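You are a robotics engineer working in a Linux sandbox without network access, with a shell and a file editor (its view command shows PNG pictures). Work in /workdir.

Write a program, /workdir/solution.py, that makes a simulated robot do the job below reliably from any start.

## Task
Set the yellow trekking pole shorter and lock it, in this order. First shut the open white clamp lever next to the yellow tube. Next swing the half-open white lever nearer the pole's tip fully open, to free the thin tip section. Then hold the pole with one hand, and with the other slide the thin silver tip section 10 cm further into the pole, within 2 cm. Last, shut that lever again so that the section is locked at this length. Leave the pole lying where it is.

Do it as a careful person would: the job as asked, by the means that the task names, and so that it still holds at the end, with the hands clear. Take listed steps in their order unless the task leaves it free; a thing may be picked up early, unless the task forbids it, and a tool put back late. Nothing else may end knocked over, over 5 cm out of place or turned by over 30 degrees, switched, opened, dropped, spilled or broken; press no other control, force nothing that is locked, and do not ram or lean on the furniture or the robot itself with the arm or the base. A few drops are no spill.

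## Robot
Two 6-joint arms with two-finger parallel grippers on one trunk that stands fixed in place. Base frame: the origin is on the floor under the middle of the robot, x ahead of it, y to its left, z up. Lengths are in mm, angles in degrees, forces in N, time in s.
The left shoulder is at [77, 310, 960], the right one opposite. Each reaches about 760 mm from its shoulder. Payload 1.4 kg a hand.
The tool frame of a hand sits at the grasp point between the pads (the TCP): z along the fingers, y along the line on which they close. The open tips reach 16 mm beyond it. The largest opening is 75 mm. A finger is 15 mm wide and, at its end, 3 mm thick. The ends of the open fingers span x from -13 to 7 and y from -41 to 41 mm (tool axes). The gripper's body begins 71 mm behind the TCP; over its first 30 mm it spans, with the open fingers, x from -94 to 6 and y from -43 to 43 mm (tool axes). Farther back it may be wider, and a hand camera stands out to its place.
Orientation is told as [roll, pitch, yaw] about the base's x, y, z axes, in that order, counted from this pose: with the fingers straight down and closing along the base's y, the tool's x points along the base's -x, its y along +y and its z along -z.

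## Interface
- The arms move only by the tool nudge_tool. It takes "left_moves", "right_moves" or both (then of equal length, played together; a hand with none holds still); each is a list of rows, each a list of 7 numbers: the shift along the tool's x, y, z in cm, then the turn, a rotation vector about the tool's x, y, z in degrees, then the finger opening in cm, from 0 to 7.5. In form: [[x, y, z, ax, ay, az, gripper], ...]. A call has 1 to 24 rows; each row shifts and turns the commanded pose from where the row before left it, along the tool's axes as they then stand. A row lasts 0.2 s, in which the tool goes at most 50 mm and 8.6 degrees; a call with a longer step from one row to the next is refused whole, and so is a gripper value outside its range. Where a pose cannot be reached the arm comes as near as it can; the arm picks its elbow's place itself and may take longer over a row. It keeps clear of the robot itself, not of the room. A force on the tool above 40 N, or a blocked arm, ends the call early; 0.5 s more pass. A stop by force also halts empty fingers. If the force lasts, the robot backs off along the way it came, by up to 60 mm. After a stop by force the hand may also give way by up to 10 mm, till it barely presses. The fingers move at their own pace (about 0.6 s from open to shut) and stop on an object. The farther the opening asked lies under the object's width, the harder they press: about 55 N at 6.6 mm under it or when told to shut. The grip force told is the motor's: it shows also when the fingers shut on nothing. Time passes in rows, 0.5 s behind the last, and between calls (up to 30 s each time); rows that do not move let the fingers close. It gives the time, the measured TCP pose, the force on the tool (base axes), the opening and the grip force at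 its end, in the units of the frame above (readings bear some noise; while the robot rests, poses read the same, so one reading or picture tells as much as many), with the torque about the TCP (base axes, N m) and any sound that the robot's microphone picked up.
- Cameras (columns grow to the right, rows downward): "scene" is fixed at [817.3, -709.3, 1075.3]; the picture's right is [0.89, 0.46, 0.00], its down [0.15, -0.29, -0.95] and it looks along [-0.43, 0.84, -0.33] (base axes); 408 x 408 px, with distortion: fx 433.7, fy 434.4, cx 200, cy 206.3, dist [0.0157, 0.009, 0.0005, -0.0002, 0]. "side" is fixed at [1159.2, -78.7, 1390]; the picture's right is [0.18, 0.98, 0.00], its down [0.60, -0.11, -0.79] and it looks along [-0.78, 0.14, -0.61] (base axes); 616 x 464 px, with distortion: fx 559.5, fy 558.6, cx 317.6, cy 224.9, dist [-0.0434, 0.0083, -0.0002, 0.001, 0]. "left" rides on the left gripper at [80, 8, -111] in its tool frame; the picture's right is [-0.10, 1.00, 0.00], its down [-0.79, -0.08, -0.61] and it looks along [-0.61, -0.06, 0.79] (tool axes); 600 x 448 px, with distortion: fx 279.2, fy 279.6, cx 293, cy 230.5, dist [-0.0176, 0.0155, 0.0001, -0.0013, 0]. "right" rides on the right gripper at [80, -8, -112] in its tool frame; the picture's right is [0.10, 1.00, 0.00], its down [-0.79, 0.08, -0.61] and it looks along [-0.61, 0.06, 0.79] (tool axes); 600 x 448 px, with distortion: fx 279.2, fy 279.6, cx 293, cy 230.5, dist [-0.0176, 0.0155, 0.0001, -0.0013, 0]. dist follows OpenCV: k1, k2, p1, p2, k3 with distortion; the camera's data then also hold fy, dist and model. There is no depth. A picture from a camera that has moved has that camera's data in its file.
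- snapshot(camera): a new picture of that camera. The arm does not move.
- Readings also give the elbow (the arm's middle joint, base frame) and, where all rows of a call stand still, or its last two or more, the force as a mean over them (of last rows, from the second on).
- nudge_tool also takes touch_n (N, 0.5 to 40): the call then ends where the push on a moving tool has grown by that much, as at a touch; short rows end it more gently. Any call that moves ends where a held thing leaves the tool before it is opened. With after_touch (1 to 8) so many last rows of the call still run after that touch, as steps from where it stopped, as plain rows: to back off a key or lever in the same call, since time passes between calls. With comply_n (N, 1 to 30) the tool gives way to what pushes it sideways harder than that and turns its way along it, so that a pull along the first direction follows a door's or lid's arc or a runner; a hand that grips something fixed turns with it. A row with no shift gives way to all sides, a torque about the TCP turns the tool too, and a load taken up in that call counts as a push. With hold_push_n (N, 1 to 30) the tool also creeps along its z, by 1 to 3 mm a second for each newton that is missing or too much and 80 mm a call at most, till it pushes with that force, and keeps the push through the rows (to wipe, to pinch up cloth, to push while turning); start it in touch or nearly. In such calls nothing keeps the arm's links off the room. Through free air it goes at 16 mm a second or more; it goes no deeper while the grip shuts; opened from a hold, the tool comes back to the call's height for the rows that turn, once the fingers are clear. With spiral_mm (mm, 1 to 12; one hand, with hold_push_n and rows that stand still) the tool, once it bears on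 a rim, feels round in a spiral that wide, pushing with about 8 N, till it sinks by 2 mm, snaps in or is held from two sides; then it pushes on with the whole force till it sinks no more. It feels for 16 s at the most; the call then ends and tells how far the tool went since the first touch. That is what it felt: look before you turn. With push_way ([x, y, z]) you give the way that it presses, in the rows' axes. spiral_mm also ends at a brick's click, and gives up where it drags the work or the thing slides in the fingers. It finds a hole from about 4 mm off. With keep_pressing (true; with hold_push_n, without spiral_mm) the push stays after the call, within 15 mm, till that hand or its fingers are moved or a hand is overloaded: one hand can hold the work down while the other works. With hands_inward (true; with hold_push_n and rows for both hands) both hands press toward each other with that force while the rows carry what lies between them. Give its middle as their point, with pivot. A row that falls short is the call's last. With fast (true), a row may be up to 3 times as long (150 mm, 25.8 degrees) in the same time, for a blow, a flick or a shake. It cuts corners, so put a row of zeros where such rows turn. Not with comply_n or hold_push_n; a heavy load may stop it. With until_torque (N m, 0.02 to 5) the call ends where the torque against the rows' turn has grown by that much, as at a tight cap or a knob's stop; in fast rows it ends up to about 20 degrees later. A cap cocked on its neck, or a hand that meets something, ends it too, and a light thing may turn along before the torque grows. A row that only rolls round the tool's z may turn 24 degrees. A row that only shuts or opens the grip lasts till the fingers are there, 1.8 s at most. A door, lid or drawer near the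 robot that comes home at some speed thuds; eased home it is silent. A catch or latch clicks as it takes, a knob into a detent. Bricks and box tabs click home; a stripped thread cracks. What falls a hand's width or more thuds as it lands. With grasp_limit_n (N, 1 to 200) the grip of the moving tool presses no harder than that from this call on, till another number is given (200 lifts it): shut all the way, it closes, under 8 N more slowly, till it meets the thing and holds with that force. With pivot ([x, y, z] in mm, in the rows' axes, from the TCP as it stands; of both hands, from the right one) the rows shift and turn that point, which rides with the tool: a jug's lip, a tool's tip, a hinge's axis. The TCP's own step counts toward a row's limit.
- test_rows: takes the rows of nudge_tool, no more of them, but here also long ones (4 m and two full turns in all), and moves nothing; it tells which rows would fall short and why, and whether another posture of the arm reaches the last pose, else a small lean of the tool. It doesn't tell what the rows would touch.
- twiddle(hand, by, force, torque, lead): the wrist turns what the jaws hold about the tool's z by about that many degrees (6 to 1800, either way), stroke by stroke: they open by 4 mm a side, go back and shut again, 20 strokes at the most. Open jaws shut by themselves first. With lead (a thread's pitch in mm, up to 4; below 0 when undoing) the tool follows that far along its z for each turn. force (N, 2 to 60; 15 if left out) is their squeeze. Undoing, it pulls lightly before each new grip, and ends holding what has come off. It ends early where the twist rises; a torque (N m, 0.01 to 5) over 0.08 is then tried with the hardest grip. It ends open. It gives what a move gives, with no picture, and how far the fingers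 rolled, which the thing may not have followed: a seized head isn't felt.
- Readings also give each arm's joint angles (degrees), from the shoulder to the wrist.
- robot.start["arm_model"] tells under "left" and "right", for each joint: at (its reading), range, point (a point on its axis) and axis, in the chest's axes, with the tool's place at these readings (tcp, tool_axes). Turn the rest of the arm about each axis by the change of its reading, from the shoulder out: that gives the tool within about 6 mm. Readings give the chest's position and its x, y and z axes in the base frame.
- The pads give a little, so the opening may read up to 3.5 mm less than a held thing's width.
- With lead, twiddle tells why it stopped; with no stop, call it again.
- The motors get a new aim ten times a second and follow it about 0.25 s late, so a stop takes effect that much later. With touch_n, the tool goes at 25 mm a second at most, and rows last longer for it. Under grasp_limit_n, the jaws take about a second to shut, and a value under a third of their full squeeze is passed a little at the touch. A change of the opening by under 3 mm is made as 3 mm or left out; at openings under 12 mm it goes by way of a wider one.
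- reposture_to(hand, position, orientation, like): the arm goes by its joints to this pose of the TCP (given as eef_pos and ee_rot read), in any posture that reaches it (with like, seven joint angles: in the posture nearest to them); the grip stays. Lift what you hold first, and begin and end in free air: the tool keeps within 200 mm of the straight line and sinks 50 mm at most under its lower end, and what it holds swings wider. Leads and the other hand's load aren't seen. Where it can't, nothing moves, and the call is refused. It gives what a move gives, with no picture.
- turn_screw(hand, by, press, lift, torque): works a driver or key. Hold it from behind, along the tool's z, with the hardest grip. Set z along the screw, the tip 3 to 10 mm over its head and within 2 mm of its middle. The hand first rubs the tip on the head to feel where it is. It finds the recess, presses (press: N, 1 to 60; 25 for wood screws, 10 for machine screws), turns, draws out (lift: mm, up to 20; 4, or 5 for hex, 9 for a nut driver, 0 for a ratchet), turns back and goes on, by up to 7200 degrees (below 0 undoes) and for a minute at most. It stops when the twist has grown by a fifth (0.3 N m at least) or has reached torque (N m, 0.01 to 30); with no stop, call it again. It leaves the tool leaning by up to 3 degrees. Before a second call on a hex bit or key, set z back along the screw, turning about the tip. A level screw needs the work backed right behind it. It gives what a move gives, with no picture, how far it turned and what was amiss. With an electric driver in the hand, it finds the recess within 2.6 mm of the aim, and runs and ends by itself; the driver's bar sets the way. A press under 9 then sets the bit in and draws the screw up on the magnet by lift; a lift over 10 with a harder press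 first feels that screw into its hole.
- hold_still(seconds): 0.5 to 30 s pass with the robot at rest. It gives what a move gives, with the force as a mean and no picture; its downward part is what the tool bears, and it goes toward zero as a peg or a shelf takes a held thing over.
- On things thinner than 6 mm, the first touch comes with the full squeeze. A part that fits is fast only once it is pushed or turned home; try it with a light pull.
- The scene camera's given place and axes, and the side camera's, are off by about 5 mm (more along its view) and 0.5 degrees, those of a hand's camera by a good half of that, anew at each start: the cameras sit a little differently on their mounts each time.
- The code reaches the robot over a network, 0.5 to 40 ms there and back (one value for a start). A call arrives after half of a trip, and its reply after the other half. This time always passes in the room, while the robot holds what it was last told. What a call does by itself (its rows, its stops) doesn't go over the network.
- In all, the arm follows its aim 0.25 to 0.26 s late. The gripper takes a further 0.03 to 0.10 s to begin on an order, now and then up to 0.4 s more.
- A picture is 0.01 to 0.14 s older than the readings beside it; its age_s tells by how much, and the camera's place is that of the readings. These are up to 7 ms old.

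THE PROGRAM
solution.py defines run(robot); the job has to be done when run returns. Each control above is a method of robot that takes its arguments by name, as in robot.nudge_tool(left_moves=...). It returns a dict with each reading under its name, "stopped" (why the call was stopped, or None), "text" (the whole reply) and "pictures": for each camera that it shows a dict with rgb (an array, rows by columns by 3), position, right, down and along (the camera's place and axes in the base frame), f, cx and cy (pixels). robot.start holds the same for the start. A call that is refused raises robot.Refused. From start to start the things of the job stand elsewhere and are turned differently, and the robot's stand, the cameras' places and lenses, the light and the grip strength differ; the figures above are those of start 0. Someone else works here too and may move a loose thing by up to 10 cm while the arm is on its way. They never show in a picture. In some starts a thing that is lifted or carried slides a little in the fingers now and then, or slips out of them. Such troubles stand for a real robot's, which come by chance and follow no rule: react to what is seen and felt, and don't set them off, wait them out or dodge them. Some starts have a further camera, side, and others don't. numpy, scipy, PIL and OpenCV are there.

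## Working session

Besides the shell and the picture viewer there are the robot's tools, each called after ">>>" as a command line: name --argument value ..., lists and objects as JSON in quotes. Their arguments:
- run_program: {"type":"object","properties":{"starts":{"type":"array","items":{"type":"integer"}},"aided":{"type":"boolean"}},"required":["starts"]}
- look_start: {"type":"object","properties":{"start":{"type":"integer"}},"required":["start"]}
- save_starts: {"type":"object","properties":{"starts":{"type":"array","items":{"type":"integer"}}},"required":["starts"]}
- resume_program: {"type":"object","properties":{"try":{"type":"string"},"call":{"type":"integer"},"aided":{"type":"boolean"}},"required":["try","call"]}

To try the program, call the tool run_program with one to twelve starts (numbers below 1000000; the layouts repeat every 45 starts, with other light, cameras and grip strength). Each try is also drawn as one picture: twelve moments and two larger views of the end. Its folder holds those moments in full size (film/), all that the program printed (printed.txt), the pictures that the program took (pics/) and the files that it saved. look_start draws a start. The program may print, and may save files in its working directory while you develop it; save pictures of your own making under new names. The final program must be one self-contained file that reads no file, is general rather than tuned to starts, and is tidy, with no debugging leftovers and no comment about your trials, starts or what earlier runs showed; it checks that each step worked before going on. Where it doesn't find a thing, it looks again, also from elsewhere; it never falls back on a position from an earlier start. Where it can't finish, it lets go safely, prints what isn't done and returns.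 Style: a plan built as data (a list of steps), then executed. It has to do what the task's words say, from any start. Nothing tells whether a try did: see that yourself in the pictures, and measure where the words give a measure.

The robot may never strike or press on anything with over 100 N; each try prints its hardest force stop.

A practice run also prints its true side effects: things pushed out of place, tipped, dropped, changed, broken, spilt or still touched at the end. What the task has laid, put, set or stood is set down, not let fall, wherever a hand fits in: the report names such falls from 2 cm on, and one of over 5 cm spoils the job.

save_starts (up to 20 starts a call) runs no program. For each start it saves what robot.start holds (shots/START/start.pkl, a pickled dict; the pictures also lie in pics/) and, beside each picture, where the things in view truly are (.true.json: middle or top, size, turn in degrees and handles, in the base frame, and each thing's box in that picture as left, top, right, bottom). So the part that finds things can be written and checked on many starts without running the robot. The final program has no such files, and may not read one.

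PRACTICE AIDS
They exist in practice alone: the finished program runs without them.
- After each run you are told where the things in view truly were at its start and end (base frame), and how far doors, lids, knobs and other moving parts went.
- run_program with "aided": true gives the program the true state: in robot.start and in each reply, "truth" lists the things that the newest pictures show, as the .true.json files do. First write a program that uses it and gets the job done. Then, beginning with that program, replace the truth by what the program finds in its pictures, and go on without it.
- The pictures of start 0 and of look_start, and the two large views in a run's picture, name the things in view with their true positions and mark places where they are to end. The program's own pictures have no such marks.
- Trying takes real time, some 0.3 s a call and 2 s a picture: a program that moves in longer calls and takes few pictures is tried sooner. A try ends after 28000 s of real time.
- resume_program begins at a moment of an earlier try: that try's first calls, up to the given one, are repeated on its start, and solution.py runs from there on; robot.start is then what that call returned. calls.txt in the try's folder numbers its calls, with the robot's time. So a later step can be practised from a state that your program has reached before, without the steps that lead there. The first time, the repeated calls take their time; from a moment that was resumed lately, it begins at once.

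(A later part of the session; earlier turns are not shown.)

```bash
cd /workdir && cat src/f_hand.py src/g_job.py src/z_dev.py
```

```text
# ---------------------------------------------------------------- moving a hand

WIDE, POKING = 75.0, 6.0                    # finger openings
BRISK, GENTLE, CAREFUL = 40.0, 15.0, 5.0    # mm for each row of a move


def camera_offset(view, tcp, axes, gap):
    """By how much a hand's camera sits off its given place, from where its fingers appear, and the share of them found."""
    points, inward = [], []
    for side in (-1, 1):
        corners = tcp + (FINGER_OUTLINE + (0, gap / 2, 0)) * (1, side, 1) @ axes.T
        for start, end in zip(corners, corners[1:]):
            points += [start + share * (end - start) for share in (np.arange(6) + 0.5) / 6]
            run = view.project(end) - view.project(start)
            inward += [side * unit([run[1], -run[0]])] * 6
    points, inward = np.array(points), np.array(inward)
    channel = np.full(len(points), BLACK)
    options = np.array(list(itertools.product(np.arange(-9, 9.1, 1.5), repeat=3)))
    pixels = view.project(points - (options @ axes.T)[:, None])
    contrast = np.tanh(view.sample(channel, pixels + 2.5 * inward) - view.sample(channel, pixels - 2.5 * inward))
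    offset = options[np.argmax(np.nan_to_num(contrast).sum(1) - 0.5 * (options ** 2).sum(1) / 4 ** 2)]
    for reach in (3, 2.5, 2):
        pixels = view.project(points - (np.vstack([offset, offset + np.eye(3)]) @ axes.T)[:, None])
        miss, strength = view.edge_offsets(channel, pixels[0], inward, reach)
        jacobian = ((pixels[1:] - pixels[0]) * inward).sum(-1).T
        weight = np.nan_to_num(strength) / (1 + miss ** 2)
        offset = offset + np.linalg.solve(jacobian.T @ (weight[:, None] * jacobian) + np.eye(3) / 16, jacobian.T @ (weight * miss) - offset / 16)
    return offset, weight.mean()


def play(robot, hands, paths):
    """Lead each hand's command along its path of joint angles, all together, and take the new readings."""
    moves = {}
    for hand, path in paths.items():
        tcp, axes, _, _ = hand.arm.forward(np.vstack([hand.command, path]))
        back = axes[:-1].transpose(0, 2, 1)
        shifts = (back @ np.diff(tcp, axis=0)[..., None])[..., 0]
        moves[hand.side + "_moves"] = np.column_stack([shifts / 10, rotvec(back @ axes[1:]), np.full(len(path), hand.opening / 10)])
        hand.command = path[-1]
    for first in range(0, len(path), 24):
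        reply = robot.nudge_tool(**{name: rows[first:first + 24].tolist() for name, rows in moves.items()})
        for hand in hands:
            hand.read(reply)
        if reply["stopped"] or "out of reach" in reply["text"]:
            for hand in hands if reply["stopped"] else paths:
                hand.forget_command()
            return False
    return True


class Hand:
    """One arm. Its joints are soft, so the command leads them by friction and sag, and by any push that is wanted."""

    def __init__(self, robot, side, hands):
        self.robot, self.side, self.hands = robot, side, hands
        start = robot.start
        self.arm = Arm(start["arm_model"][side], np.array(start["chest position"]), np.array(start["chest axes"]))
        self.read(start)
        self.forget_command()
        self.opening = self.gap
        self.bearing = self.last_look = None
        self.camera_offset, self.offset_quality = np.zeros(3), 0.3

    def read(self, reply):
        self.tcp, self.axes = np.array(reply[self.side + "_eef_pos"], float), tool_axes(reply[self.side + "_ee_rot"])
        self.gap = reply[self.side + "_finger_gap"]
        joints = self.arm.inverse(self.tcp, self.axes)
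        self.joints = joints if np.isfinite(joints).all() else np.array(reply[self.side + "_joint angles"])[Arm.JOINTS]

    def forget_command(self):
        self.command = self.aim = self.joints
        self.lead, self.heading = np.zeros(6), np.zeros(6)

    @property
    def pole(self):
        return self.bearing.pole

    @property
    def stance_axes(self):
        return self.pole.frame.T @ turn(self.bearing.skew) @ self.axes

    def place(self, point):
        """Where a point of the tool is, in pole coordinates."""
        return self.pole.local(self.tcp) + self.stance_axes @ point

    def joints_for(self, place, axes, point):
        """Joint angles that put a point of the tool at the place, all in pole coordinates."""
        goal = self.arm.inverse(self.pole.world(place - axes @ point), turn(-self.bearing.skew) @ self.pole.frame @ axes)
        if not np.isfinite(goal).all():
            raise Failure(f"the {self.side} arm is too short")
        return goal

    def rows_needed(self, aim, pace):
        tcp, axes, _, _ = self.arm.forward(np.linspace(self.aim, aim, 13))
        steps = np.linalg.norm(np.diff(tcp, axis=0), axis=1) / pace
        turns = np.linalg.norm(rotvec(axes[1:] @ axes[:-1].transpose(0, 2, 1)), axis=1) / 6
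        return int(12 * max(steps.max(), turns.max())) + 1

    def path_to(self, aim, rows):
        """The commands that take the joints to the aim. Friction is taken up first."""
        change = np.clip((aim - self.aim) / 0.3, -1, 1)
        turnabout = np.abs(change) * (np.sign(change) - self.heading)
        self.heading, self.lead = self.heading + turnabout, self.lead + JOINT_FRICTION * turnabout
        path = np.linspace(self.aim, aim, rows + 1)[1:] + self.lead
        self.aim = aim
        return np.clip(path, self.arm.limits[:, 0] + 0.5, self.arm.limits[:, 1] - 0.5)

    def learn_lead(self):
        """In free air, what the joints fall short of their aim is sag and friction."""
        self.lead, self.aim = self.command - self.joints, self.joints

    def drive(self, aim, pace):
        return play(self.robot, self.hands, {self: self.path_to(aim, self.rows_needed(aim, pace))})

    def move(self, place, axes, point, pace=GENTLE, push=(0, 0, 0)):
        """Move without correcting, as where something may be touched, with a push in pole coordinates."""
        goal = self.joints_for(np.array(place, float), axes, point)
        return self.drive(goal + self.arm.deflection(goal, self.pole.frame @ push), pace)

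    def go(self, place, axes, point, pace=GENTLE, within=6.0):
        """Move through free air, and correct until the point is that near to the place."""
        for _ in range(5):
            self.move(place, axes, point, pace)
            self.learn_lead()
            if np.linalg.norm(self.place(point) - place) < within:
                return
        if np.linalg.norm(self.place(point) - place) > within + 12:
            raise Failure(f"the {self.side} hand is kept from its place")

    def set_fingers(self, opening):
        if opening != self.opening:
            self.opening = opening
            play(self.robot, self.hands, {self: np.tile(self.command, (3, 1))})

    def view(self):
        """A new picture from the hand's camera, with the hand itself left out."""
        view = View(self.robot.snapshot(camera=self.side)["pictures"][self.side])
        offset, quality = camera_offset(view, self.tcp, self.axes, self.gap)
        if quality > self.offset_quality:
            self.camera_offset, self.offset_quality = offset, quality
        view.eye = view.eye + self.axes @ self.camera_offset
        for body in [(FINGER + (0, self.gap / 2, 0)) * (1, side, 1) for side in (-1, 1)] + [PALM]:
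            view.hide(self.tcp + body @ self.axes.T, 4)
        return view

    def look(self, shift=1.0):
        """Correct the bearing from a new picture; the pole may have shifted that much. Gives the picture and the fit, or None."""
        if self.last_look is not None:
            moved = np.linalg.norm(self.tcp - self.last_look[0])
            turned = np.linalg.norm(rotvec(self.axes @ self.last_look[1].T))
            self.bearing.loosen(self.tcp, 0.3 + 0.1 * shift, shift + 0.025 * moved + min(0.1 * turned, 8),
                                0.4 + 0.004 * moved + min(0.04 * turned, 3))
        self.last_look = self.tcp, self.axes
        view = self.view()
        loose = copy(self.bearing)
        loose.loosen(self.tcp, 4.0, 20.0, 0.5)
        fit, loose_fit = (fit_pole(view, bearing.expected(self.tcp)[0]) for bearing in (self.bearing, loose))
        if loose_fit.match > 1.2 * fit.match + 5:
            self.bearing, fit = loose, loose_fit
        if fit.share < 0.4 or fit.match < 12:
            return None
        self.bearing.update(self.tcp, fit)
        return view, fit.pole


# ---------------------------------------------------------------- the job

TCP = np.zeros(3)
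HOLD_DOWN = 18.0                            # N with which the pole is held on the table


def depth(z):
    """The point of the tool that lies this far beyond the TCP."""
    return np.array([0.0, 0.0, z])


class Job:
    def __init__(self, robot):
        self.robot = robot
        self.hands = []
        self.hands += [Hand(robot, side, self.hands) for side in ("left", "right")]
        self.holder = self.worker = self.stance = None

    def survey(self):
        cameras = [name for name in ("scene", "side") if name in self.robot.start["pictures"]]
        views = [(View(self.robot.snapshot(camera=name)["pictures"][name]), 0.5, 6.0) for name in cameras]
        return locate_pole(views + [(hand.view(), 3.0, 13.0) for hand in self.hands])

    def travel(self, aims):
        rows = max(hand.rows_needed(aim, BRISK) for hand, aim in aims.items())
        play(self.robot, self.hands, {hand: hand.path_to(aim, rows) for hand, aim in aims.items()})
        for hand in aims:
            hand.learn_lead()

    def grip(self, hand, t, axes, width):
        """From above it, take a tube of this width, with the fingertips just clear of the table."""
        place, opening = np.array([t, 0, 0]), width + 24
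        hand.look(4)
        hand.go(place, axes, depth(55))
        hand.look(4)
        hand.set_fingers(opening)
        hand.go(place, axes, depth(24), within=3)
        hand.look(2)
        hand.go(place, axes, depth(20), within=2.5)
        hand.move(place, axes, depth(-4), CAREFUL)
        reached = (place - hand.place(TCP)) @ axes[:, 2]
        note("   TOUCH", r1(reached), r1(axes[:, 2]), r1(hand.camera_offset), r1(hand.offset_quality))
        hand.go(place, axes, depth(reached + max(2.0, GRIP_HEIGHT - opening / 2 * abs(axes[2, 1]))), CAREFUL, 2.5)
        hand.set_fingers(0)

    def hold_pole(self):
        pole = self.survey()
        self.worker, self.holder = self.hands if pole.axis[1] > 0 else self.hands[::-1]
        holder, worker = self.holder, self.worker
        hold, first = choose_hold(holder.arm, worker.arm, pole)
        for hand in self.hands:
            hand.bearing, hand.last_look = Bearing(pole), None
        grip = np.array([hold.t, 0, GRIP_HEIGHT])
        self.travel({holder: holder.joints_for(grip + HOVER * UP, hold.axes, TCP),
                     worker: worker.joints_for(np.array([first.t, -10, 45 + HOVER]), first.axes, FINGERTIP)})
        self.grip(holder, hold.t, hold.axes, 18.0)
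        holder.move(holder.place(TCP), holder.stance_axes, TCP, CAREFUL, (0, 0, -HOLD_DOWN))
        worker.bearing.pole = replace(worker.pole, bare_from=hold.t + 60)

    def choose(self, action):
        worker = self.worker
        stances = rate_stances(worker.arm, worker.pole, action)
        self.stance = best_beside(stances, self.holder.arm.balls(self.holder.joints), worker.stance_axes)[0]

    def stand(self, action, offset):
        worker = self.worker
        self.choose(action)
        worker.opening = WIDE
        worker.go(np.array([self.stance.t, 0, 0]) + offset, self.stance.axes, action.point, BRISK, 12)

    def see_lever(self, lever, shift=1.0):
        worker = self.worker
        view, pole = worker.look(shift)
        angle, roll, quality = measure_lever(view, pole, lever)
        return angle

    def set_lever(self, lever, angle):
        levers = list(self.worker.pole.levers)
        levers[lever] = angle
        self.worker.bearing.pole = replace(self.worker.pole, levers=tuple(levers))

    def watch_place(self, lever):
        """Where the fingertips stand for a close look at the lever."""
        axes = self.stance.axes
        aside = 60 * abs(axes[0, 1]) * (1 if lever == UPPER else -1)
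        place = np.array([LEVER_PLACES[lever] + aside * axes[0, 1] ** 2, -10, 25]) - axes @ (12, 0, 45)
        return np.array([place[0], place[1], max(place[2], 58 + 45 * abs(axes[2, 1]))])

    def shut_lever(self, lever):
        worker, t = self.worker, LEVER_PLACES[lever]
        self.stand(SHUTTING[lever], (0, -10, 25 + HOVER))
        axes = self.stance.axes
        self.see_lever(lever)
        worker.go(self.watch_place(lever), axes, FINGERTIP)
        self.see_lever(lever)
        worker.set_fingers(POKING)
        worker.go((t, -53, 60), axes, FINGERTIP)
        worker.go((t, -53, 31), axes, FINGERTIP, within=3)
        worker.move((t, 0, 31), axes, FINGERTIP, CAREFUL * 2, (0, 1, 0))
        miss = np.zeros(3)
        for push in (6, 12, 18):
            worker.move(np.array([t, 3, 18]) + miss, axes, FINGERTIP, CAREFUL, (0, 0, -push))
            miss[:2] += 0.7 * ((t, 3) - worker.place(FINGERTIP)[:2])
        note("   PRESS", r1(worker.place(FINGERTIP) - (t, 0, 0)), r1(axes[:, 0]), r1(worker.camera_offset))
        worker.move(worker.place(FINGERTIP) + 25 * UP, axes, FINGERTIP)
        worker.go(self.watch_place(lever), axes, FINGERTIP)
        worker.set_fingers(WIDE)
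        self.set_lever(lever, 0.0)
        self.see_lever(lever, 4)
        worker.go((t, -10, 25 + HOVER), axes, FINGERTIP, within=12)

    def open_lever(self, lever):
        worker, t = self.worker, LEVER_PLACES[lever]
        self.stand(OPENING, (0, -10, 25 + HOVER))
        axes = self.stance.axes
        self.see_lever(lever)
        worker.go(self.watch_place(lever), axes, FINGERTIP)
        self.see_lever(lever)
        worker.set_fingers(POKING)
        worker.go((t, 24, 60), axes, FINGERTIP)
        worker.go((t, 24, 25), axes, FINGERTIP, within=3)
        for s, h in ((4, 25), (-10, 30), (-28, 32)):
            worker.move((t, s, h), axes, FINGERTIP, CAREFUL)
        note("   OPEN", r1(worker.place(FINGERTIP) - (t, 0, 0)), r1(axes[:, 0]), r1(worker.camera_offset))
        worker.move((t, -4, 36), axes, FINGERTIP)
        worker.move((t, 0, 60), axes, FINGERTIP)
        worker.go(self.watch_place(lever), axes, FINGERTIP)
        worker.set_fingers(WIDE)
        self.set_lever(lever, LEVER_OPEN)
        self.see_lever(lever, 4)
        worker.go((t, -10, 25 + HOVER), axes, FINGERTIP, within=12)

    def gauge_place(self):
        """Where the TCP stands for the camera to see the most of the tip section, from its clamp to its point."""
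        worker, axes = self.worker, self.stance.axes
        places = np.array([(t, 0, h) for t in range(100, 420, 10) for h in range(90, 200, 15)], float)
        joints = worker.arm.inverse(worker.pole.world(places), worker.pole.frame @ axes)
        reachable = ((joints > worker.arm.limits[:, 0] + 8) & (joints < worker.arm.limits[:, 1] - 8)).all(1) & (joints[:, 2] > 30)
        wanted = np.arange(MOUTH - 45, MOUTH + worker.pole.silver + 100, 5)[:, None] * np.eye(3)[0]
        sight = (wanted - places[:, None]) @ axes - CAMERA
        angle = np.degrees(np.arctan2(-sight[..., 0], sight[..., 2]))
        seen = ((angle > 2) & (angle < 54)) @ np.where(wanted[:, 0] < MOUTH + worker.pole.silver + 35, 1.0, 0.3)
        return places[np.argmax(np.where(reachable, seen - places[:, 2] / 40, -np.inf))]

    def gauge(self, place):
        worker = self.worker
        worker.opening = WIDE
        worker.go(place, self.stance.axes, TCP, BRISK, 12)
        view, pole = worker.look(4)
        silver, quality = measure_silver(view, pole)
        note("   SILVER", silver, r1(10 * quality), tr())
        return silver

    def slide_in(self, distance):
        worker, holder = self.worker, self.holder
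        self.choose(SLIDING)
        axes, t = self.stance.axes, self.stance.t
        lookout = self.gauge_place()
        self.gauge(lookout)
        worker.go((t, 0, GRIP_HEIGHT + HOVER), axes, TCP, BRISK)
        self.grip(worker, t, axes, 14.0)
        start, held = worker.place(TCP), holder.place(TCP)
        aim = start.copy()
        for part in (30, 35, 25, 100, 100, 100):
            done = start[0] - worker.place(TCP)[0] + holder.place(TCP)[0] - held[0]
            if abs(distance - done) < 3:
                break
            aim[0] -= min(part, distance - done)
            worker.move(aim, axes, TCP, CAREFUL * 2)
        worker.move(worker.place(TCP), axes, TCP, CAREFUL * 2)
        worker.set_fingers(45)
        worker.bearing.pole = replace(worker.pole, silver=worker.pole.silver - distance)
        worker.go(worker.place(TCP), axes, depth(HOVER), within=12)
        self.gauge(lookout)

    def let_go(self):
        holder = self.holder
        place, axes = holder.place(TCP), holder.stance_axes
        holder.move(place, axes, TCP, CAREFUL)
        holder.set_fingers(45)
        holder.go(place, axes, depth(HOVER), within=12)


PLAN = [
    ("hold the pole", Job.hold_pole, ()),
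    ("shut the upper lever", Job.shut_lever, (UPPER,)),
    ("open the lower lever", Job.open_lever, (LOWER,)),
    ("slide the tip section in", Job.slide_in, (SLIDE,)),
    ("shut the lower lever", Job.shut_lever, (LOWER,)),
    ("let go of the pole", Job.let_go, ()),
]


def run(robot):
    job = Job(robot)
    for name, action, arguments in PLAN:
        action(job, *arguments)


# ---- development logging
import pickle, sys, traceback, time
LOG = []; LINES = []; TRUTH = {}
def note(*a): LINES.append(' '.join(str(x) for x in a))
class Spy:
    def __init__(s, r): s.r = r; s.start = r.start; s.Refused = r.Refused; s.n = 0; s.last = r.start; s.see(r.start)
    def see(s, rep):
        for t in rep.get('truth') or []:
            for k in ['upper lever', 'lower lever', 'lower section', 'middle section']:
                if k in t['name']: TRUTH[k] = t
    def __getattr__(s, name):
        def call(**kw):
            rep = getattr(s.r, name)(**kw); s.n += 1; s.see(rep)
            if 'left_eef_pos' in rep: s.last = rep
            if rep['stopped'] or 'reach' in rep['text']: note('  !!', s.n, rep['stopped'], rep['text'][:300].replace('\n', ' '))
            return rep
        return call
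def tr(): return '[' + ' '.join(f"{TRUTH[k]['now']:.0f}" for k in ['upper lever', 'lower lever', 'lower section', 'middle section'] if k in TRUTH) + ']'
def r1(x): return ' '.join(f'{v:.1f}' for v in np.ravel(x))
_move, _look, _fit, _meas, _fing = Hand.move, Hand.look, fit_pole, measure_lever, Hand.set_fingers
LAST = {}
def move(s, place, axes, point, pace=GENTLE, push=(0, 0, 0)):
    r = _move(s, place, axes, point, pace, push)
    other = [h for h in s.hands if h is not s][0]
    note(f'  {s.robot.n} {s.side[0]} to', r1(place), 'push', *push, '| at', r1(s.place(point)), '| F', r1(np.array(s.robot.last[s.side + '_force']) @ s.pole.frame), '| o', r1(other.place(TCP)), '| dq', r1(s.command - s.joints))
    return r
def fing(s, o):
    _fing(s, o); note(f'  {s.robot.n} {s.side[0]} fingers {o} ->', s.gap)
def fit_pole(view, pole, samples=1200):
    f = _fit(view, pole, samples); LAST['fits'] = LAST.get('fits', [])[-1:] + [(f, pole)]; return f
def look(s, *a, **k):
    r = _look(s, *a, **k); loose = r is not None and LAST['fits'][1][0].pole is r[1]; f, LAST['prior'] = LAST['fits'][int(loose)]
    LOG.append(dict(n=s.robot.n, side=s.side, tcp=s.tcp, axes=s.axes, gap=s.gap, offset=s.camera_offset, prior=vars(LAST['prior']).copy(), fit=vars(f.pole).copy(), truth=dict(TRUTH), step=LAST.get('step')))
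    note(f'{s.robot.n} {s.side[0]} LOOK m={f.match:.0f} sh={f.share:.2f} ch', r1(f.change), 'sd', r1(np.sqrt(np.diag(LAST['prior'].doubt))), 'skew', r1(s.bearing.skew @ s.pole.frame), tr(), 'FAIL' if r is None else 'LOOSE' if loose else '')
    return r
def measure_lever(view, pole, lever):
    r = _meas(view, pole, lever); LOG[-1]['lever'] = lever; note('   LEVER', lever, *[f'{x:.2f}' for x in r], tr()); return r
Hand.move, Hand.look, Hand.set_fingers = move, look, fing
def _wrap(name, fn):
    def g(job, *a):
        LAST['step'] = name; note('==', name, job.robot.n); r = fn(job, *a)
        if job.stance is not None: note('   stance x', r1(job.stance.axes[:, 0]), 'z', r1(job.stance.axes[:, 2]))
        return r
    return g
PLAN = [(n, _wrap(n, f), a) for n, f, a in PLAN]
_run = run
def run(robot):
    try: _run(Spy(robot))
    except Exception: note(traceback.format_exc()); print(traceback.format_exc()[-120:])
    open('log.txt', 'w').write('\n'.join(LINES)); pickle.dump(LOG, open('looks.pkl', 'wb'))
```

```bash
cd /workdir && ls runs | tail -8; cat runs/013_start3/log.txt | cut -c1-170
```

```text
010_start1
010_start3
011_start4
012_start10
013_start1
013_start26
013_start3
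013_start4
== hold the pole 0
6 r LOOK m=58 sh=0.77 ch -3.0 2.9 -12.6 -1.5 -0.7 sd 15.1 19.3 18.7 3.3 3.3 skew -0.5 -0.8 1.2 [110 60 200 100] 
  7 r to -220.0 0.0 0.0 push 0 0 0 | at -219.5 -1.3 0.3 | F 0.2 -0.2 1.2 | o 5.1 -3.5 140.4 | dq -0.1 0.7 0.2 -0.3 0.5 0.5
8 r LOOK m=50 sh=0.82 ch 0.3 -1.6 -4.9 -0.4 0.6 sd 5.3 6.6 10.2 1.0 2.3 skew -0.5 -0.3 1.4 [110 60 200 100] 
  9 r fingers 42.0 -> 42.0
  10 r to -220.0 0.0 0.0 push 0 0 0 | at -219.3 0.3 -0.4 | F -0.6 0.5 2.6 | o 5.1 -3.5 140.3 | dq -0.3 0.6 0.3 -0.3 -0.2 0.1
11 r LOOK m=45 sh=0.74 ch 0.0 -1.4 -1.5 -0.1 -0.1 sd 3.3 4.7 8.8 0.8 2.0 skew -1.0 -0.3 1.4 [110 60 200 100] 
  12 r to -220.0 0.0 0.0 push 0 0 0 | at -220.7 1.4 -1.2 | F 1.0 1.0 0.0 | o 5.2 -3.8 140.2 | dq -0.2 0.5 -0.3 -0.0 -0.2 -0.0
  13 r to -220.0 0.0 0.0 push 0 0 0 | at -220.5 0.3 17.3 | F 2.6 7.2 9.6 | o 5.2 -3.8 140.2 | dq -0.2 2.6 0.2 -3.4 -0.3 -0.2
   TOUCH 13.3 0.0 0.0 -1.0 2.5 -0.4 1.1 0.8
  14 r to -220.0 0.0 0.0 push 0 0 0 | at -219.3 -0.3 -1.2 | F -1.9 -8.1 -3.6 | o 5.2 -3.8 140.1 | dq -0.3 -1.1 0.4 -0.0 -0.3 -0.2
  15 r fingers 0 -> 17.5
  16 r to -219.6 0.7 17.6 push 0 0 -18.0 | at -219.4 3.3 15.2 | F 1.7 1.4 18.6 | o 5.1 -3.7 139.9 | dq -0.3 5.4 2.8 0.1 -4.6 -0.3
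== shut the upper lever 16
  17 l to 0.0 -10.0 105.0 push 0 0 0 | at -0.6 -10.2 105.2 | F 0.3 0.5 2.7 | o -219.4 3.3 15.2 | dq 0.0 0.8 0.2 -0.2 0.1 0.1
18 l LOOK m=55 sh=0.77 ch -12.0 1.9 3.8 0.9 -0.7 sd 15.7 16.1 14.7 3.3 3.3 skew -0.1 -0.7 -0.7 [110 60 200 100] 
   LEVER 0 110.00 3.00 0.65 [110 60 200 100]
  19 l to 53.1 1.5 79.7 push 0 0 0 | at 54.8 1.9 75.1 | F -7.7 -5.6 -2.1 | o -219.4 3.2 15.2 | dq -0.3 -0.8 0.2 -0.2 -0.6 -0.2
20 l LOOK m=71 sh=0.78 ch 2.8 -0.5 1.4 0.2 -0.2 sd 2.8 3.9 4.5 1.0 1.5 skew -0.2 -1.3 -1.0 [110 60 200 100] 
   LEVER 0 110.00 0.13 0.62 [110 60 200 100]
  21 l fingers 6.0 -> 6.0
  22 l to 0.0 -53.0 60.0 push 0 0 0 | at 0.8 -52.8 62.7 | F 7.6 8.0 0.3 | o -219.5 3.2 15.2 | dq -0.2 1.2 -1.5 1.1 -0.3 -0.3
  23 l to 0.0 -53.0 31.0 push 0 0 0 | at -0.7 -54.0 32.5 | F 2.3 2.7 0.8 | o -219.5 3.2 15.2 | dq 0.1 1.1 -0.9 0.2 0.3 -0.1
  24 l to 0.0 0.0 31.0 push 0 1 0 | at 0.4 -9.7 31.3 | F -2.0 -4.1 -1.9 | o -219.5 3.4 15.2 | dq 0.9 -0.6 0.3 1.8 -1.8 -0.2
  25 l to 0.0 3.0 18.0 push 0 0 -6 | at 1.0 -10.0 23.9 | F -0.0 -2.3 7.4 | o -219.6 3.4 15.1 | dq 0.7 3.6 1.7 6.1 -1.2 -0.9
  !! 26 stopped in row 12 (left hand): the arm was blocked; the commanded pose is now the measured one clock: 51.9 left_eef_pos: [484.9, -141.7, 763.7] left_ee_rot: [-36.
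  26 l to -0.7 12.1 18.0 push 0 0 -12 | at -1.9 -17.6 26.0 | F 1.1 1.0 1.4 | o -220.8 2.2 17.0 | dq 0.0 0.0 0.0 0.0 0.0 0.0
  !! 27 stopped in row 24 (left hand): the arm was blocked; the commanded pose is now the measured one clock: 57.7 left_eef_pos: [480.4, -142.2, 763.6] left_ee_rot: [-38.
  27 l to 0.6 26.5 18.0 push 0 0 -18 | at -2.1 -13.3 26.1 | F 0.1 0.9 0.9 | o -220.3 2.6 17.2 | dq 0.0 0.0 0.0 0.0 0.0 0.0
   PRESS -2.1 -13.3 26.1 -0.5 0.8 -0.3 0.5 0.7 -3.2
  28 l to -2.1 -13.3 51.1 push 0 0 0 | at 0.5 -6.3 48.2 | F 8.8 7.2 2.4 | o -220.0 2.6 17.2 | dq -0.4 -0.1 0.2 -1.7 0.4 0.4
  29 l to 53.1 1.5 79.7 push 0 0 0 | at 56.6 7.0 70.0 | F -6.9 -5.6 -2.5 | o -220.0 2.6 17.2 | dq -0.3 -1.9 1.8 -3.2 0.2 0.3
  30 l to 53.1 1.5 79.7 push 0 0 0 | at 54.1 1.0 80.4 | F -2.2 -1.5 -1.8 | o -220.1 2.6 17.2 | dq -0.1 -1.7 1.4 -2.9 0.8 0.8
  31 l fingers 75.0 -> 75.0
32 l LOOK m=59 sh=0.77 ch -0.6 4.8 1.4 0.4 -0.6 sd 4.5 4.7 4.5 0.9 1.1 skew -0.5 -1.6 -1.1 [39 60 200 100] 
   LEVER 0 35.00 0.25 0.65 [39 60 200 100]
  33 l to 0.0 -10.0 105.0 push 0 0 0 | at -2.2 -9.1 106.9 | F 10.8 6.5 -0.1 | o -220.1 2.6 17.2 | dq 0.0 -0.3 0.7 -1.8 0.7 0.9
   stance x -0.5 0.8 -0.3 z -0.3 -0.5 -0.8
== open the lower lever 33
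  34 l to 147.0 -10.0 105.0 push 0 0 0 | at 147.0 -12.7 103.6 | F -5.0 -5.7 -0.8 | o -220.1 2.6 17.2 | dq -0.4 -2.4 2.7 -2.7 -0.5 1.3
35 l LOOK m=28 sh=1.00 ch 2.4 -3.8 -4.0 -0.7 0.1 sd 9.1 11.4 10.2 2.5 2.6 skew 0.7 -1.3 -0.6 [39 60 200 100] 
   LEVER 1 60.00 -2.47 0.35 [39 60 200 100]
  36 l to 149.9 -6.5 70.3 push 0 0 0 | at 150.4 -6.3 73.0 | F -3.4 -2.8 0.8 | o -220.0 2.6 17.2 | dq -0.3 -0.4 1.8 -2.7 -0.4 0.5
37 l LOOK m=28 sh=1.00 ch 0.6 2.3 -0.3 0.0 -0.6 sd 2.5 3.8 5.6 1.0 2.1 skew 1.9 -1.8 -0.5 [39 60 200 100] 
   LEVER 1 60.00 -0.66 0.19 [39 60 200 100]
  38 l fingers 6.0 -> 6.0
  39 l to 147.0 24.0 60.0 push 0 0 0 | at 147.8 25.2 60.3 | F -3.2 -4.0 -1.1 | o -220.1 2.6 17.2 | dq 0.2 -1.5 1.7 -2.9 0.6 1.2
  40 l to 147.0 24.0 25.0 push 0 0 0 | at 148.3 25.2 26.3 | F 0.3 -0.9 2.0 | o -220.1 2.6 17.2 | dq 0.2 0.2 1.1 -2.8 0.6 1.1
  41 l to 147.0 4.0 25.0 push 0 0 0 | at 148.5 8.7 24.3 | F 3.9 5.4 2.0 | o -220.1 2.9 17.2 | dq -0.4 0.2 0.6 -3.3 -0.0 0.7
  42 l to 147.0 -10.0 30.0 push 0 0 0 | at 149.2 -5.1 28.5 | F 3.5 6.6 2.3 | o -220.3 3.3 17.3 | dq -0.3 0.2 0.4 -3.1 0.2 0.7
  43 l to 147.0 -28.0 32.0 push 0 0 0 | at 149.4 -20.5 27.7 | F 3.2 6.0 1.9 | o -220.3 3.3 17.3 | dq -0.5 -0.2 0.6 -3.6 0.0 0.6
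   OPEN 2.4 -20.5 27.7 -0.9 0.5 -0.1 0.3 1.3 -3.5
  44 l to 147.0 -4.0 36.0 push 0 0 0 | at 146.6 -4.6 32.8 | F -4.8 -6.1 -1.8 | o -220.3 3.3 17.3 | dq 0.1 -1.9 2.1 -3.4 0.2 1.0
  45 l to 147.0 0.0 60.0 push 0 0 0 | at 147.2 -1.3 57.5 | F -2.6 -3.3 -1.9 | o -220.3 3.3 17.3 | dq 0.2 -1.6 1.6 -2.3 0.3 1.2
  46 l to 149.9 -6.5 70.3 push 0 0 0 | at 149.4 -6.9 65.7 | F 1.2 2.9 -1.2 | o -220.3 3.3 17.3 | dq -0.3 -2.2 1.8 -3.0 -0.1 0.6
  47 l fingers 75.0 -> 75.0
48 l LOOK m=39 sh=0.88 ch -0.5 -4.3 2.0 -0.8 -0.3 sd 4.5 5.2 6.2 1.1 1.9 skew 1.7 -2.1 -0.1 [39 110 200 100] 
   LEVER 1 105.00 1.08 0.16 [39 110 200 100]
  49 l to 147.0 -10.0 105.0 push 0 0 0 | at 146.4 -11.9 103.9 | F -1.3 -0.5 -1.9 | o -220.3 3.3 17.3 | dq -0.4 -2.4 1.9 -2.6 -0.8 0.4
   stance x -0.9 0.5 -0.1 z 0.0 -0.2 -1.0
== slide the tip section in 49
  51 l to 400.0 0.0 120.0 push 0 0 0 | at 400.6 -3.5 125.6 | F -1.2 -1.2 -1.1 | o -220.3 3.2 17.3 | dq -0.5 -1.9 3.0 -3.6 -1.5 0.6
52 l LOOK m=46 sh=0.77 ch 7.9 -1.5 -29.1 0.2 4.1 sd 20.8 38.2 37.7 4.5 4.7 skew 1.7 1.9 -0.3 [39 110 200 100] 
   SILVER 207.0 9.0 [39 110 200 100]
  53 l to 340.0 0.0 85.0 push 0 0 0 | at 342.6 3.9 85.7 | F 1.9 4.2 2.1 | o -220.4 3.3 17.3 | dq 0.2 -0.0 1.5 -3.7 -0.4 1.5
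54 l LOOK m=37 sh=0.88 ch -1.6 -1.0 2.1 0.3 -0.2 sd 13.2 9.9 11.8 1.1 2.2 skew 2.0 1.8 -0.5 [39 110 200 100] 
  55 l to 340.0 0.0 0.0 push 0 0 0 | at 338.7 0.1 0.1 | F 0.2 -0.1 1.0 | o -220.4 3.3 17.3 | dq 0.1 0.2 1.6 -3.3 -0.2 1.6
56 l LOOK m=31 sh=0.90 ch 0.4 -0.6 0.9 0.0 -0.2 sd 11.2 8.0 11.3 0.9 2.2 skew 1.9 1.7 -0.5 [39 110 200 100] 
  57 l fingers 38.0 -> 37.9
  58 l to 340.0 0.0 0.0 push 0 0 0 | at 341.9 0.4 0.6 | F 1.4 3.9 2.4 | o -220.4 3.3 17.3 | dq 0.2 0.4 1.0 -3.2 -0.5 1.4
59 l LOOK m=22 sh=0.92 ch 1.8 1.3 1.6 -0.1 -0.1 sd 10.1 6.1 12.1 0.8 2.2 skew 2.3 1.6 -0.4 [39 110 200 100] 
  60 l to 340.0 0.0 0.0 push 0 0 0 | at 339.5 -0.7 -0.0 | F 0.4 1.8 2.3 | o -220.4 3.2 17.3 | dq 0.1 0.2 1.8 -3.5 -1.0 0.9
  61 l to 340.0 0.0 0.0 push 0 0 0 | at 342.7 1.2 -0.1 | F -0.5 -0.3 1.2 | o -220.4 3.2 17.3 | dq 0.5 0.5 1.0 -3.1 -0.9 1.6
   TOUCH -3.9 -0.1 0.0 -1.0 0.3 1.3 -3.5 0.8
  62 l to 340.0 0.0 0.0 push 0 0 0 | at 342.8 4.2 -2.6 | F 1.1 0.4 -0.4 | o -220.4 3.2 17.3 | dq 0.1 -1.1 1.1 -2.8 -1.0 1.3
  63 l to 340.0 0.0 0.0 push 0 0 0 | at 339.4 -2.0 1.7 | F -0.0 0.3 -1.4 | o -220.4 3.2 17.3 | dq 0.3 -0.9 0.8 -2.9 -0.8 1.5
  64 l to 340.0 0.0 0.0 push 0 0 0 | at 339.3 -0.3 0.9 | F 1.5 1.6 0.9 | o -220.4 3.2 17.3 | dq 0.2 -0.1 1.2 -3.0 -0.7 1.2
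  65 l fingers 0 -> 13.4
  66 l to 309.2 -0.3 1.7 push 0 0 0 | at 319.3 2.5 1.6 | F 5.4 2.7 2.0 | o -221.5 3.2 17.3 | dq 1.0 0.6 0.2 -3.7 -1.3 1.9
  67 l to 274.2 -0.3 1.7 push 0 0 0 | at 285.4 3.6 1.1 | F 5.6 4.1 3.3 | o -221.6 3.0 17.3 | dq 0.9 0.7 -0.2 -3.7 -1.3 1.7
  68 l to 249.2 -0.3 1.7 push 0 0 0 | at 259.9 3.8 0.9 | F 4.8 2.9 3.8 | o -221.7 3.0 17.3 | dq 0.8 0.6 -0.1 -3.8 -1.2 1.6
  69 l to 227.2 -0.3 1.7 push 0 0 0 | at 237.8 4.5 0.6 | F 7.6 3.0 4.7 | o -221.8 3.0 17.4 | dq 0.7 0.8 -0.4 -3.6 -1.1 1.6
  70 l to 237.8 4.5 0.6 push 0 0 0 | at 238.8 3.6 0.8 | F -3.2 -4.5 0.5 | o -221.8 2.7 17.5 | dq -0.0 -1.0 1.7 -3.8 -1.2 0.7
  71 l fingers 45 -> 44.5
  72 l to 237.3 3.9 -0.7 push 0 0 0 | at 236.4 4.3 -7.6 | F -0.8 -0.4 -2.5 | o -221.7 2.9 17.3 | dq -0.2 -2.1 1.4 -2.6 -0.9 0.5
  73 l to 400.0 0.0 120.0 push 0 0 0 | at 397.9 -6.5 124.5 | F -2.9 -6.8 -1.8 | o -221.5 3.0 17.4 | dq -0.4 -2.2 3.3 -3.6 -1.4 0.4
74 l LOOK m=40 sh=0.74 ch -0.1 3.2 -1.6 -0.2 0.6 sd 11.2 12.6 16.8 1.2 2.5 skew 1.7 2.0 -0.3 [39 110 105 100] 
   SILVER 110.0 9.6 [39 110 105 100]
   stance x 1.0 0.0 -0.1 z -0.1 0.0 -1.0
== shut the lower lever 74
  75 l to 147.0 -10.0 105.0 push 0 0 0 | at 147.5 -3.7 102.1 | F 7.2 6.5 -0.2 | o -221.5 3.0 17.3 | dq -0.1 -0.4 1.3 -2.5 0.4 0.3
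76 l LOOK m=49 sh=0.90 ch -7.7 1.0 -2.4 0.5 -0.7 sd 16.0 17.8 17.3 3.3 3.6 skew 1.5 1.1 -0.9 [39 110 105 100] 
   LEVER 1 105.00 1.25 0.43 [39 110 105 100]
  77 l to 122.4 3.2 69.5 push 0 0 0 | at 123.7 3.9 68.1 | F 6.5 3.6 1.1 | o -221.5 3.1 17.3 | dq -0.0 -0.5 1.3 -3.3 0.4 0.7
78 l LOOK m=39 sh=0.84 ch -0.0 1.7 -0.3 -0.0 -0.0 sd 3.2 4.3 5.9 0.9 2.5 skew 2.5 1.1 -1.0 [39 110 105 100] 
   LEVER 1 110.00 -1.52 0.64 [39 110 105 100]
  79 l fingers 6.0 -> 5.0
  80 l to 147.0 -53.0 60.0 push 0 0 0 | at 146.5 -53.2 59.9 | F 5.0 5.2 0.5 | o -221.5 3.0 17.3 | dq -0.4 -0.7 1.5 -2.8 -0.2 0.5
  81 l to 147.0 -53.0 31.0 push 0 0 0 | at 145.2 -54.7 33.2 | F 2.8 4.2 2.6 | o -221.5 3.1 17.3 | dq -0.5 -0.5 2.1 -3.0 -0.3 0.8
  82 l to 147.0 -53.0 31.0 push 0 0 0 | at 148.8 -51.8 29.5 | F -2.4 -0.5 2.1 | o -221.4 3.1 17.3 | dq -0.4 -0.2 1.2 -2.0 -0.2 0.8
  83 l to 147.0 0.0 31.0 push 0 1 0 | at 144.7 -5.0 34.9 | F -6.6 -6.4 -1.6 | o -221.5 3.9 17.1 | dq 0.4 -1.2 1.8 -1.3 -0.7 1.0
  84 l to 147.0 3.0 18.0 push 0 0 -6 | at 145.0 -1.3 25.6 | F -0.8 -0.6 9.2 | o -222.0 3.1 18.5 | dq 0.2 2.9 1.8 -0.6 -2.1 1.1
  85 l to 148.4 6.0 18.0 push 0 0 -12 | at 146.7 5.8 15.0 | F -2.7 -2.3 10.2 | o -222.6 1.0 23.3 | dq 0.2 3.9 2.3 2.2 -3.2 1.5
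  86 l to 148.6 4.1 18.0 push 0 0 -18 | at 148.0 11.3 5.4 | F 0.3 0.3 13.5 | o -221.8 -2.8 28.9 | dq -0.1 5.2 2.6 4.1 -3.8 1.6
   PRESS 1.0 11.3 5.4 0.7 -0.7 0.0 0.3 1.3 -3.5
  87 l to 148.0 11.3 30.4 push 0 0 0 | at 147.4 11.0 30.4 | F -5.5 -5.2 -3.4 | o -220.1 -0.2 25.0 | dq -0.0 -1.4 0.6 -2.3 0.4 0.8
  88 l to 122.4 3.2 69.5 push 0 0 0 | at 123.0 3.6 70.1 | F 5.3 3.5 0.5 | o -220.0 -0.0 24.8 | dq 0.1 0.2 0.1 -1.6 0.7 1.1
  89 l fingers 75.0 -> 75.0
90 l LOOK m=16 sh=0.71 ch 3.8 4.4 1.8 1.2 -0.6 sd 4.4 4.9 6.2 0.9 1.9 skew 2.3 0.5 -1.5 [39 -0 105 100] 
   LEVER 1 5.00 -2.48 0.56 [39 -0 105 100]
  91 l to 147.0 -10.0 105.0 push 0 0 0 | at 144.5 -11.6 103.3 | F -5.1 -3.9 -1.3 | o -219.8 0.7 24.2 | dq -0.3 -2.3 2.5 -2.7 0.1 0.6
   stance x 0.7 -0.7 0.0 z -0.1 -0.1 -1.0
== let go of the pole 91
  92 r to -219.8 0.7 24.2 push 0 0 0 | at -219.6 0.5 24.5 | F 0.1 -0.2 -1.7 | o 144.7 -8.6 118.9 | dq 0.0 -0.6 -0.1 0.3 0.1 -0.1
  93 r fingers 45 -> 44.5
  94 r to -219.8 0.7 24.2 push 0 0 0 | at -219.8 2.8 21.6 | F 0.1 -1.4 -3.1 | o 144.8 -8.7 119.0 | dq 0.2 -0.8 -0.6 0.5 0.0 0.0
   stance x 0.7 -0.7 0.0 z -0.1 -0.1 -1.0
```

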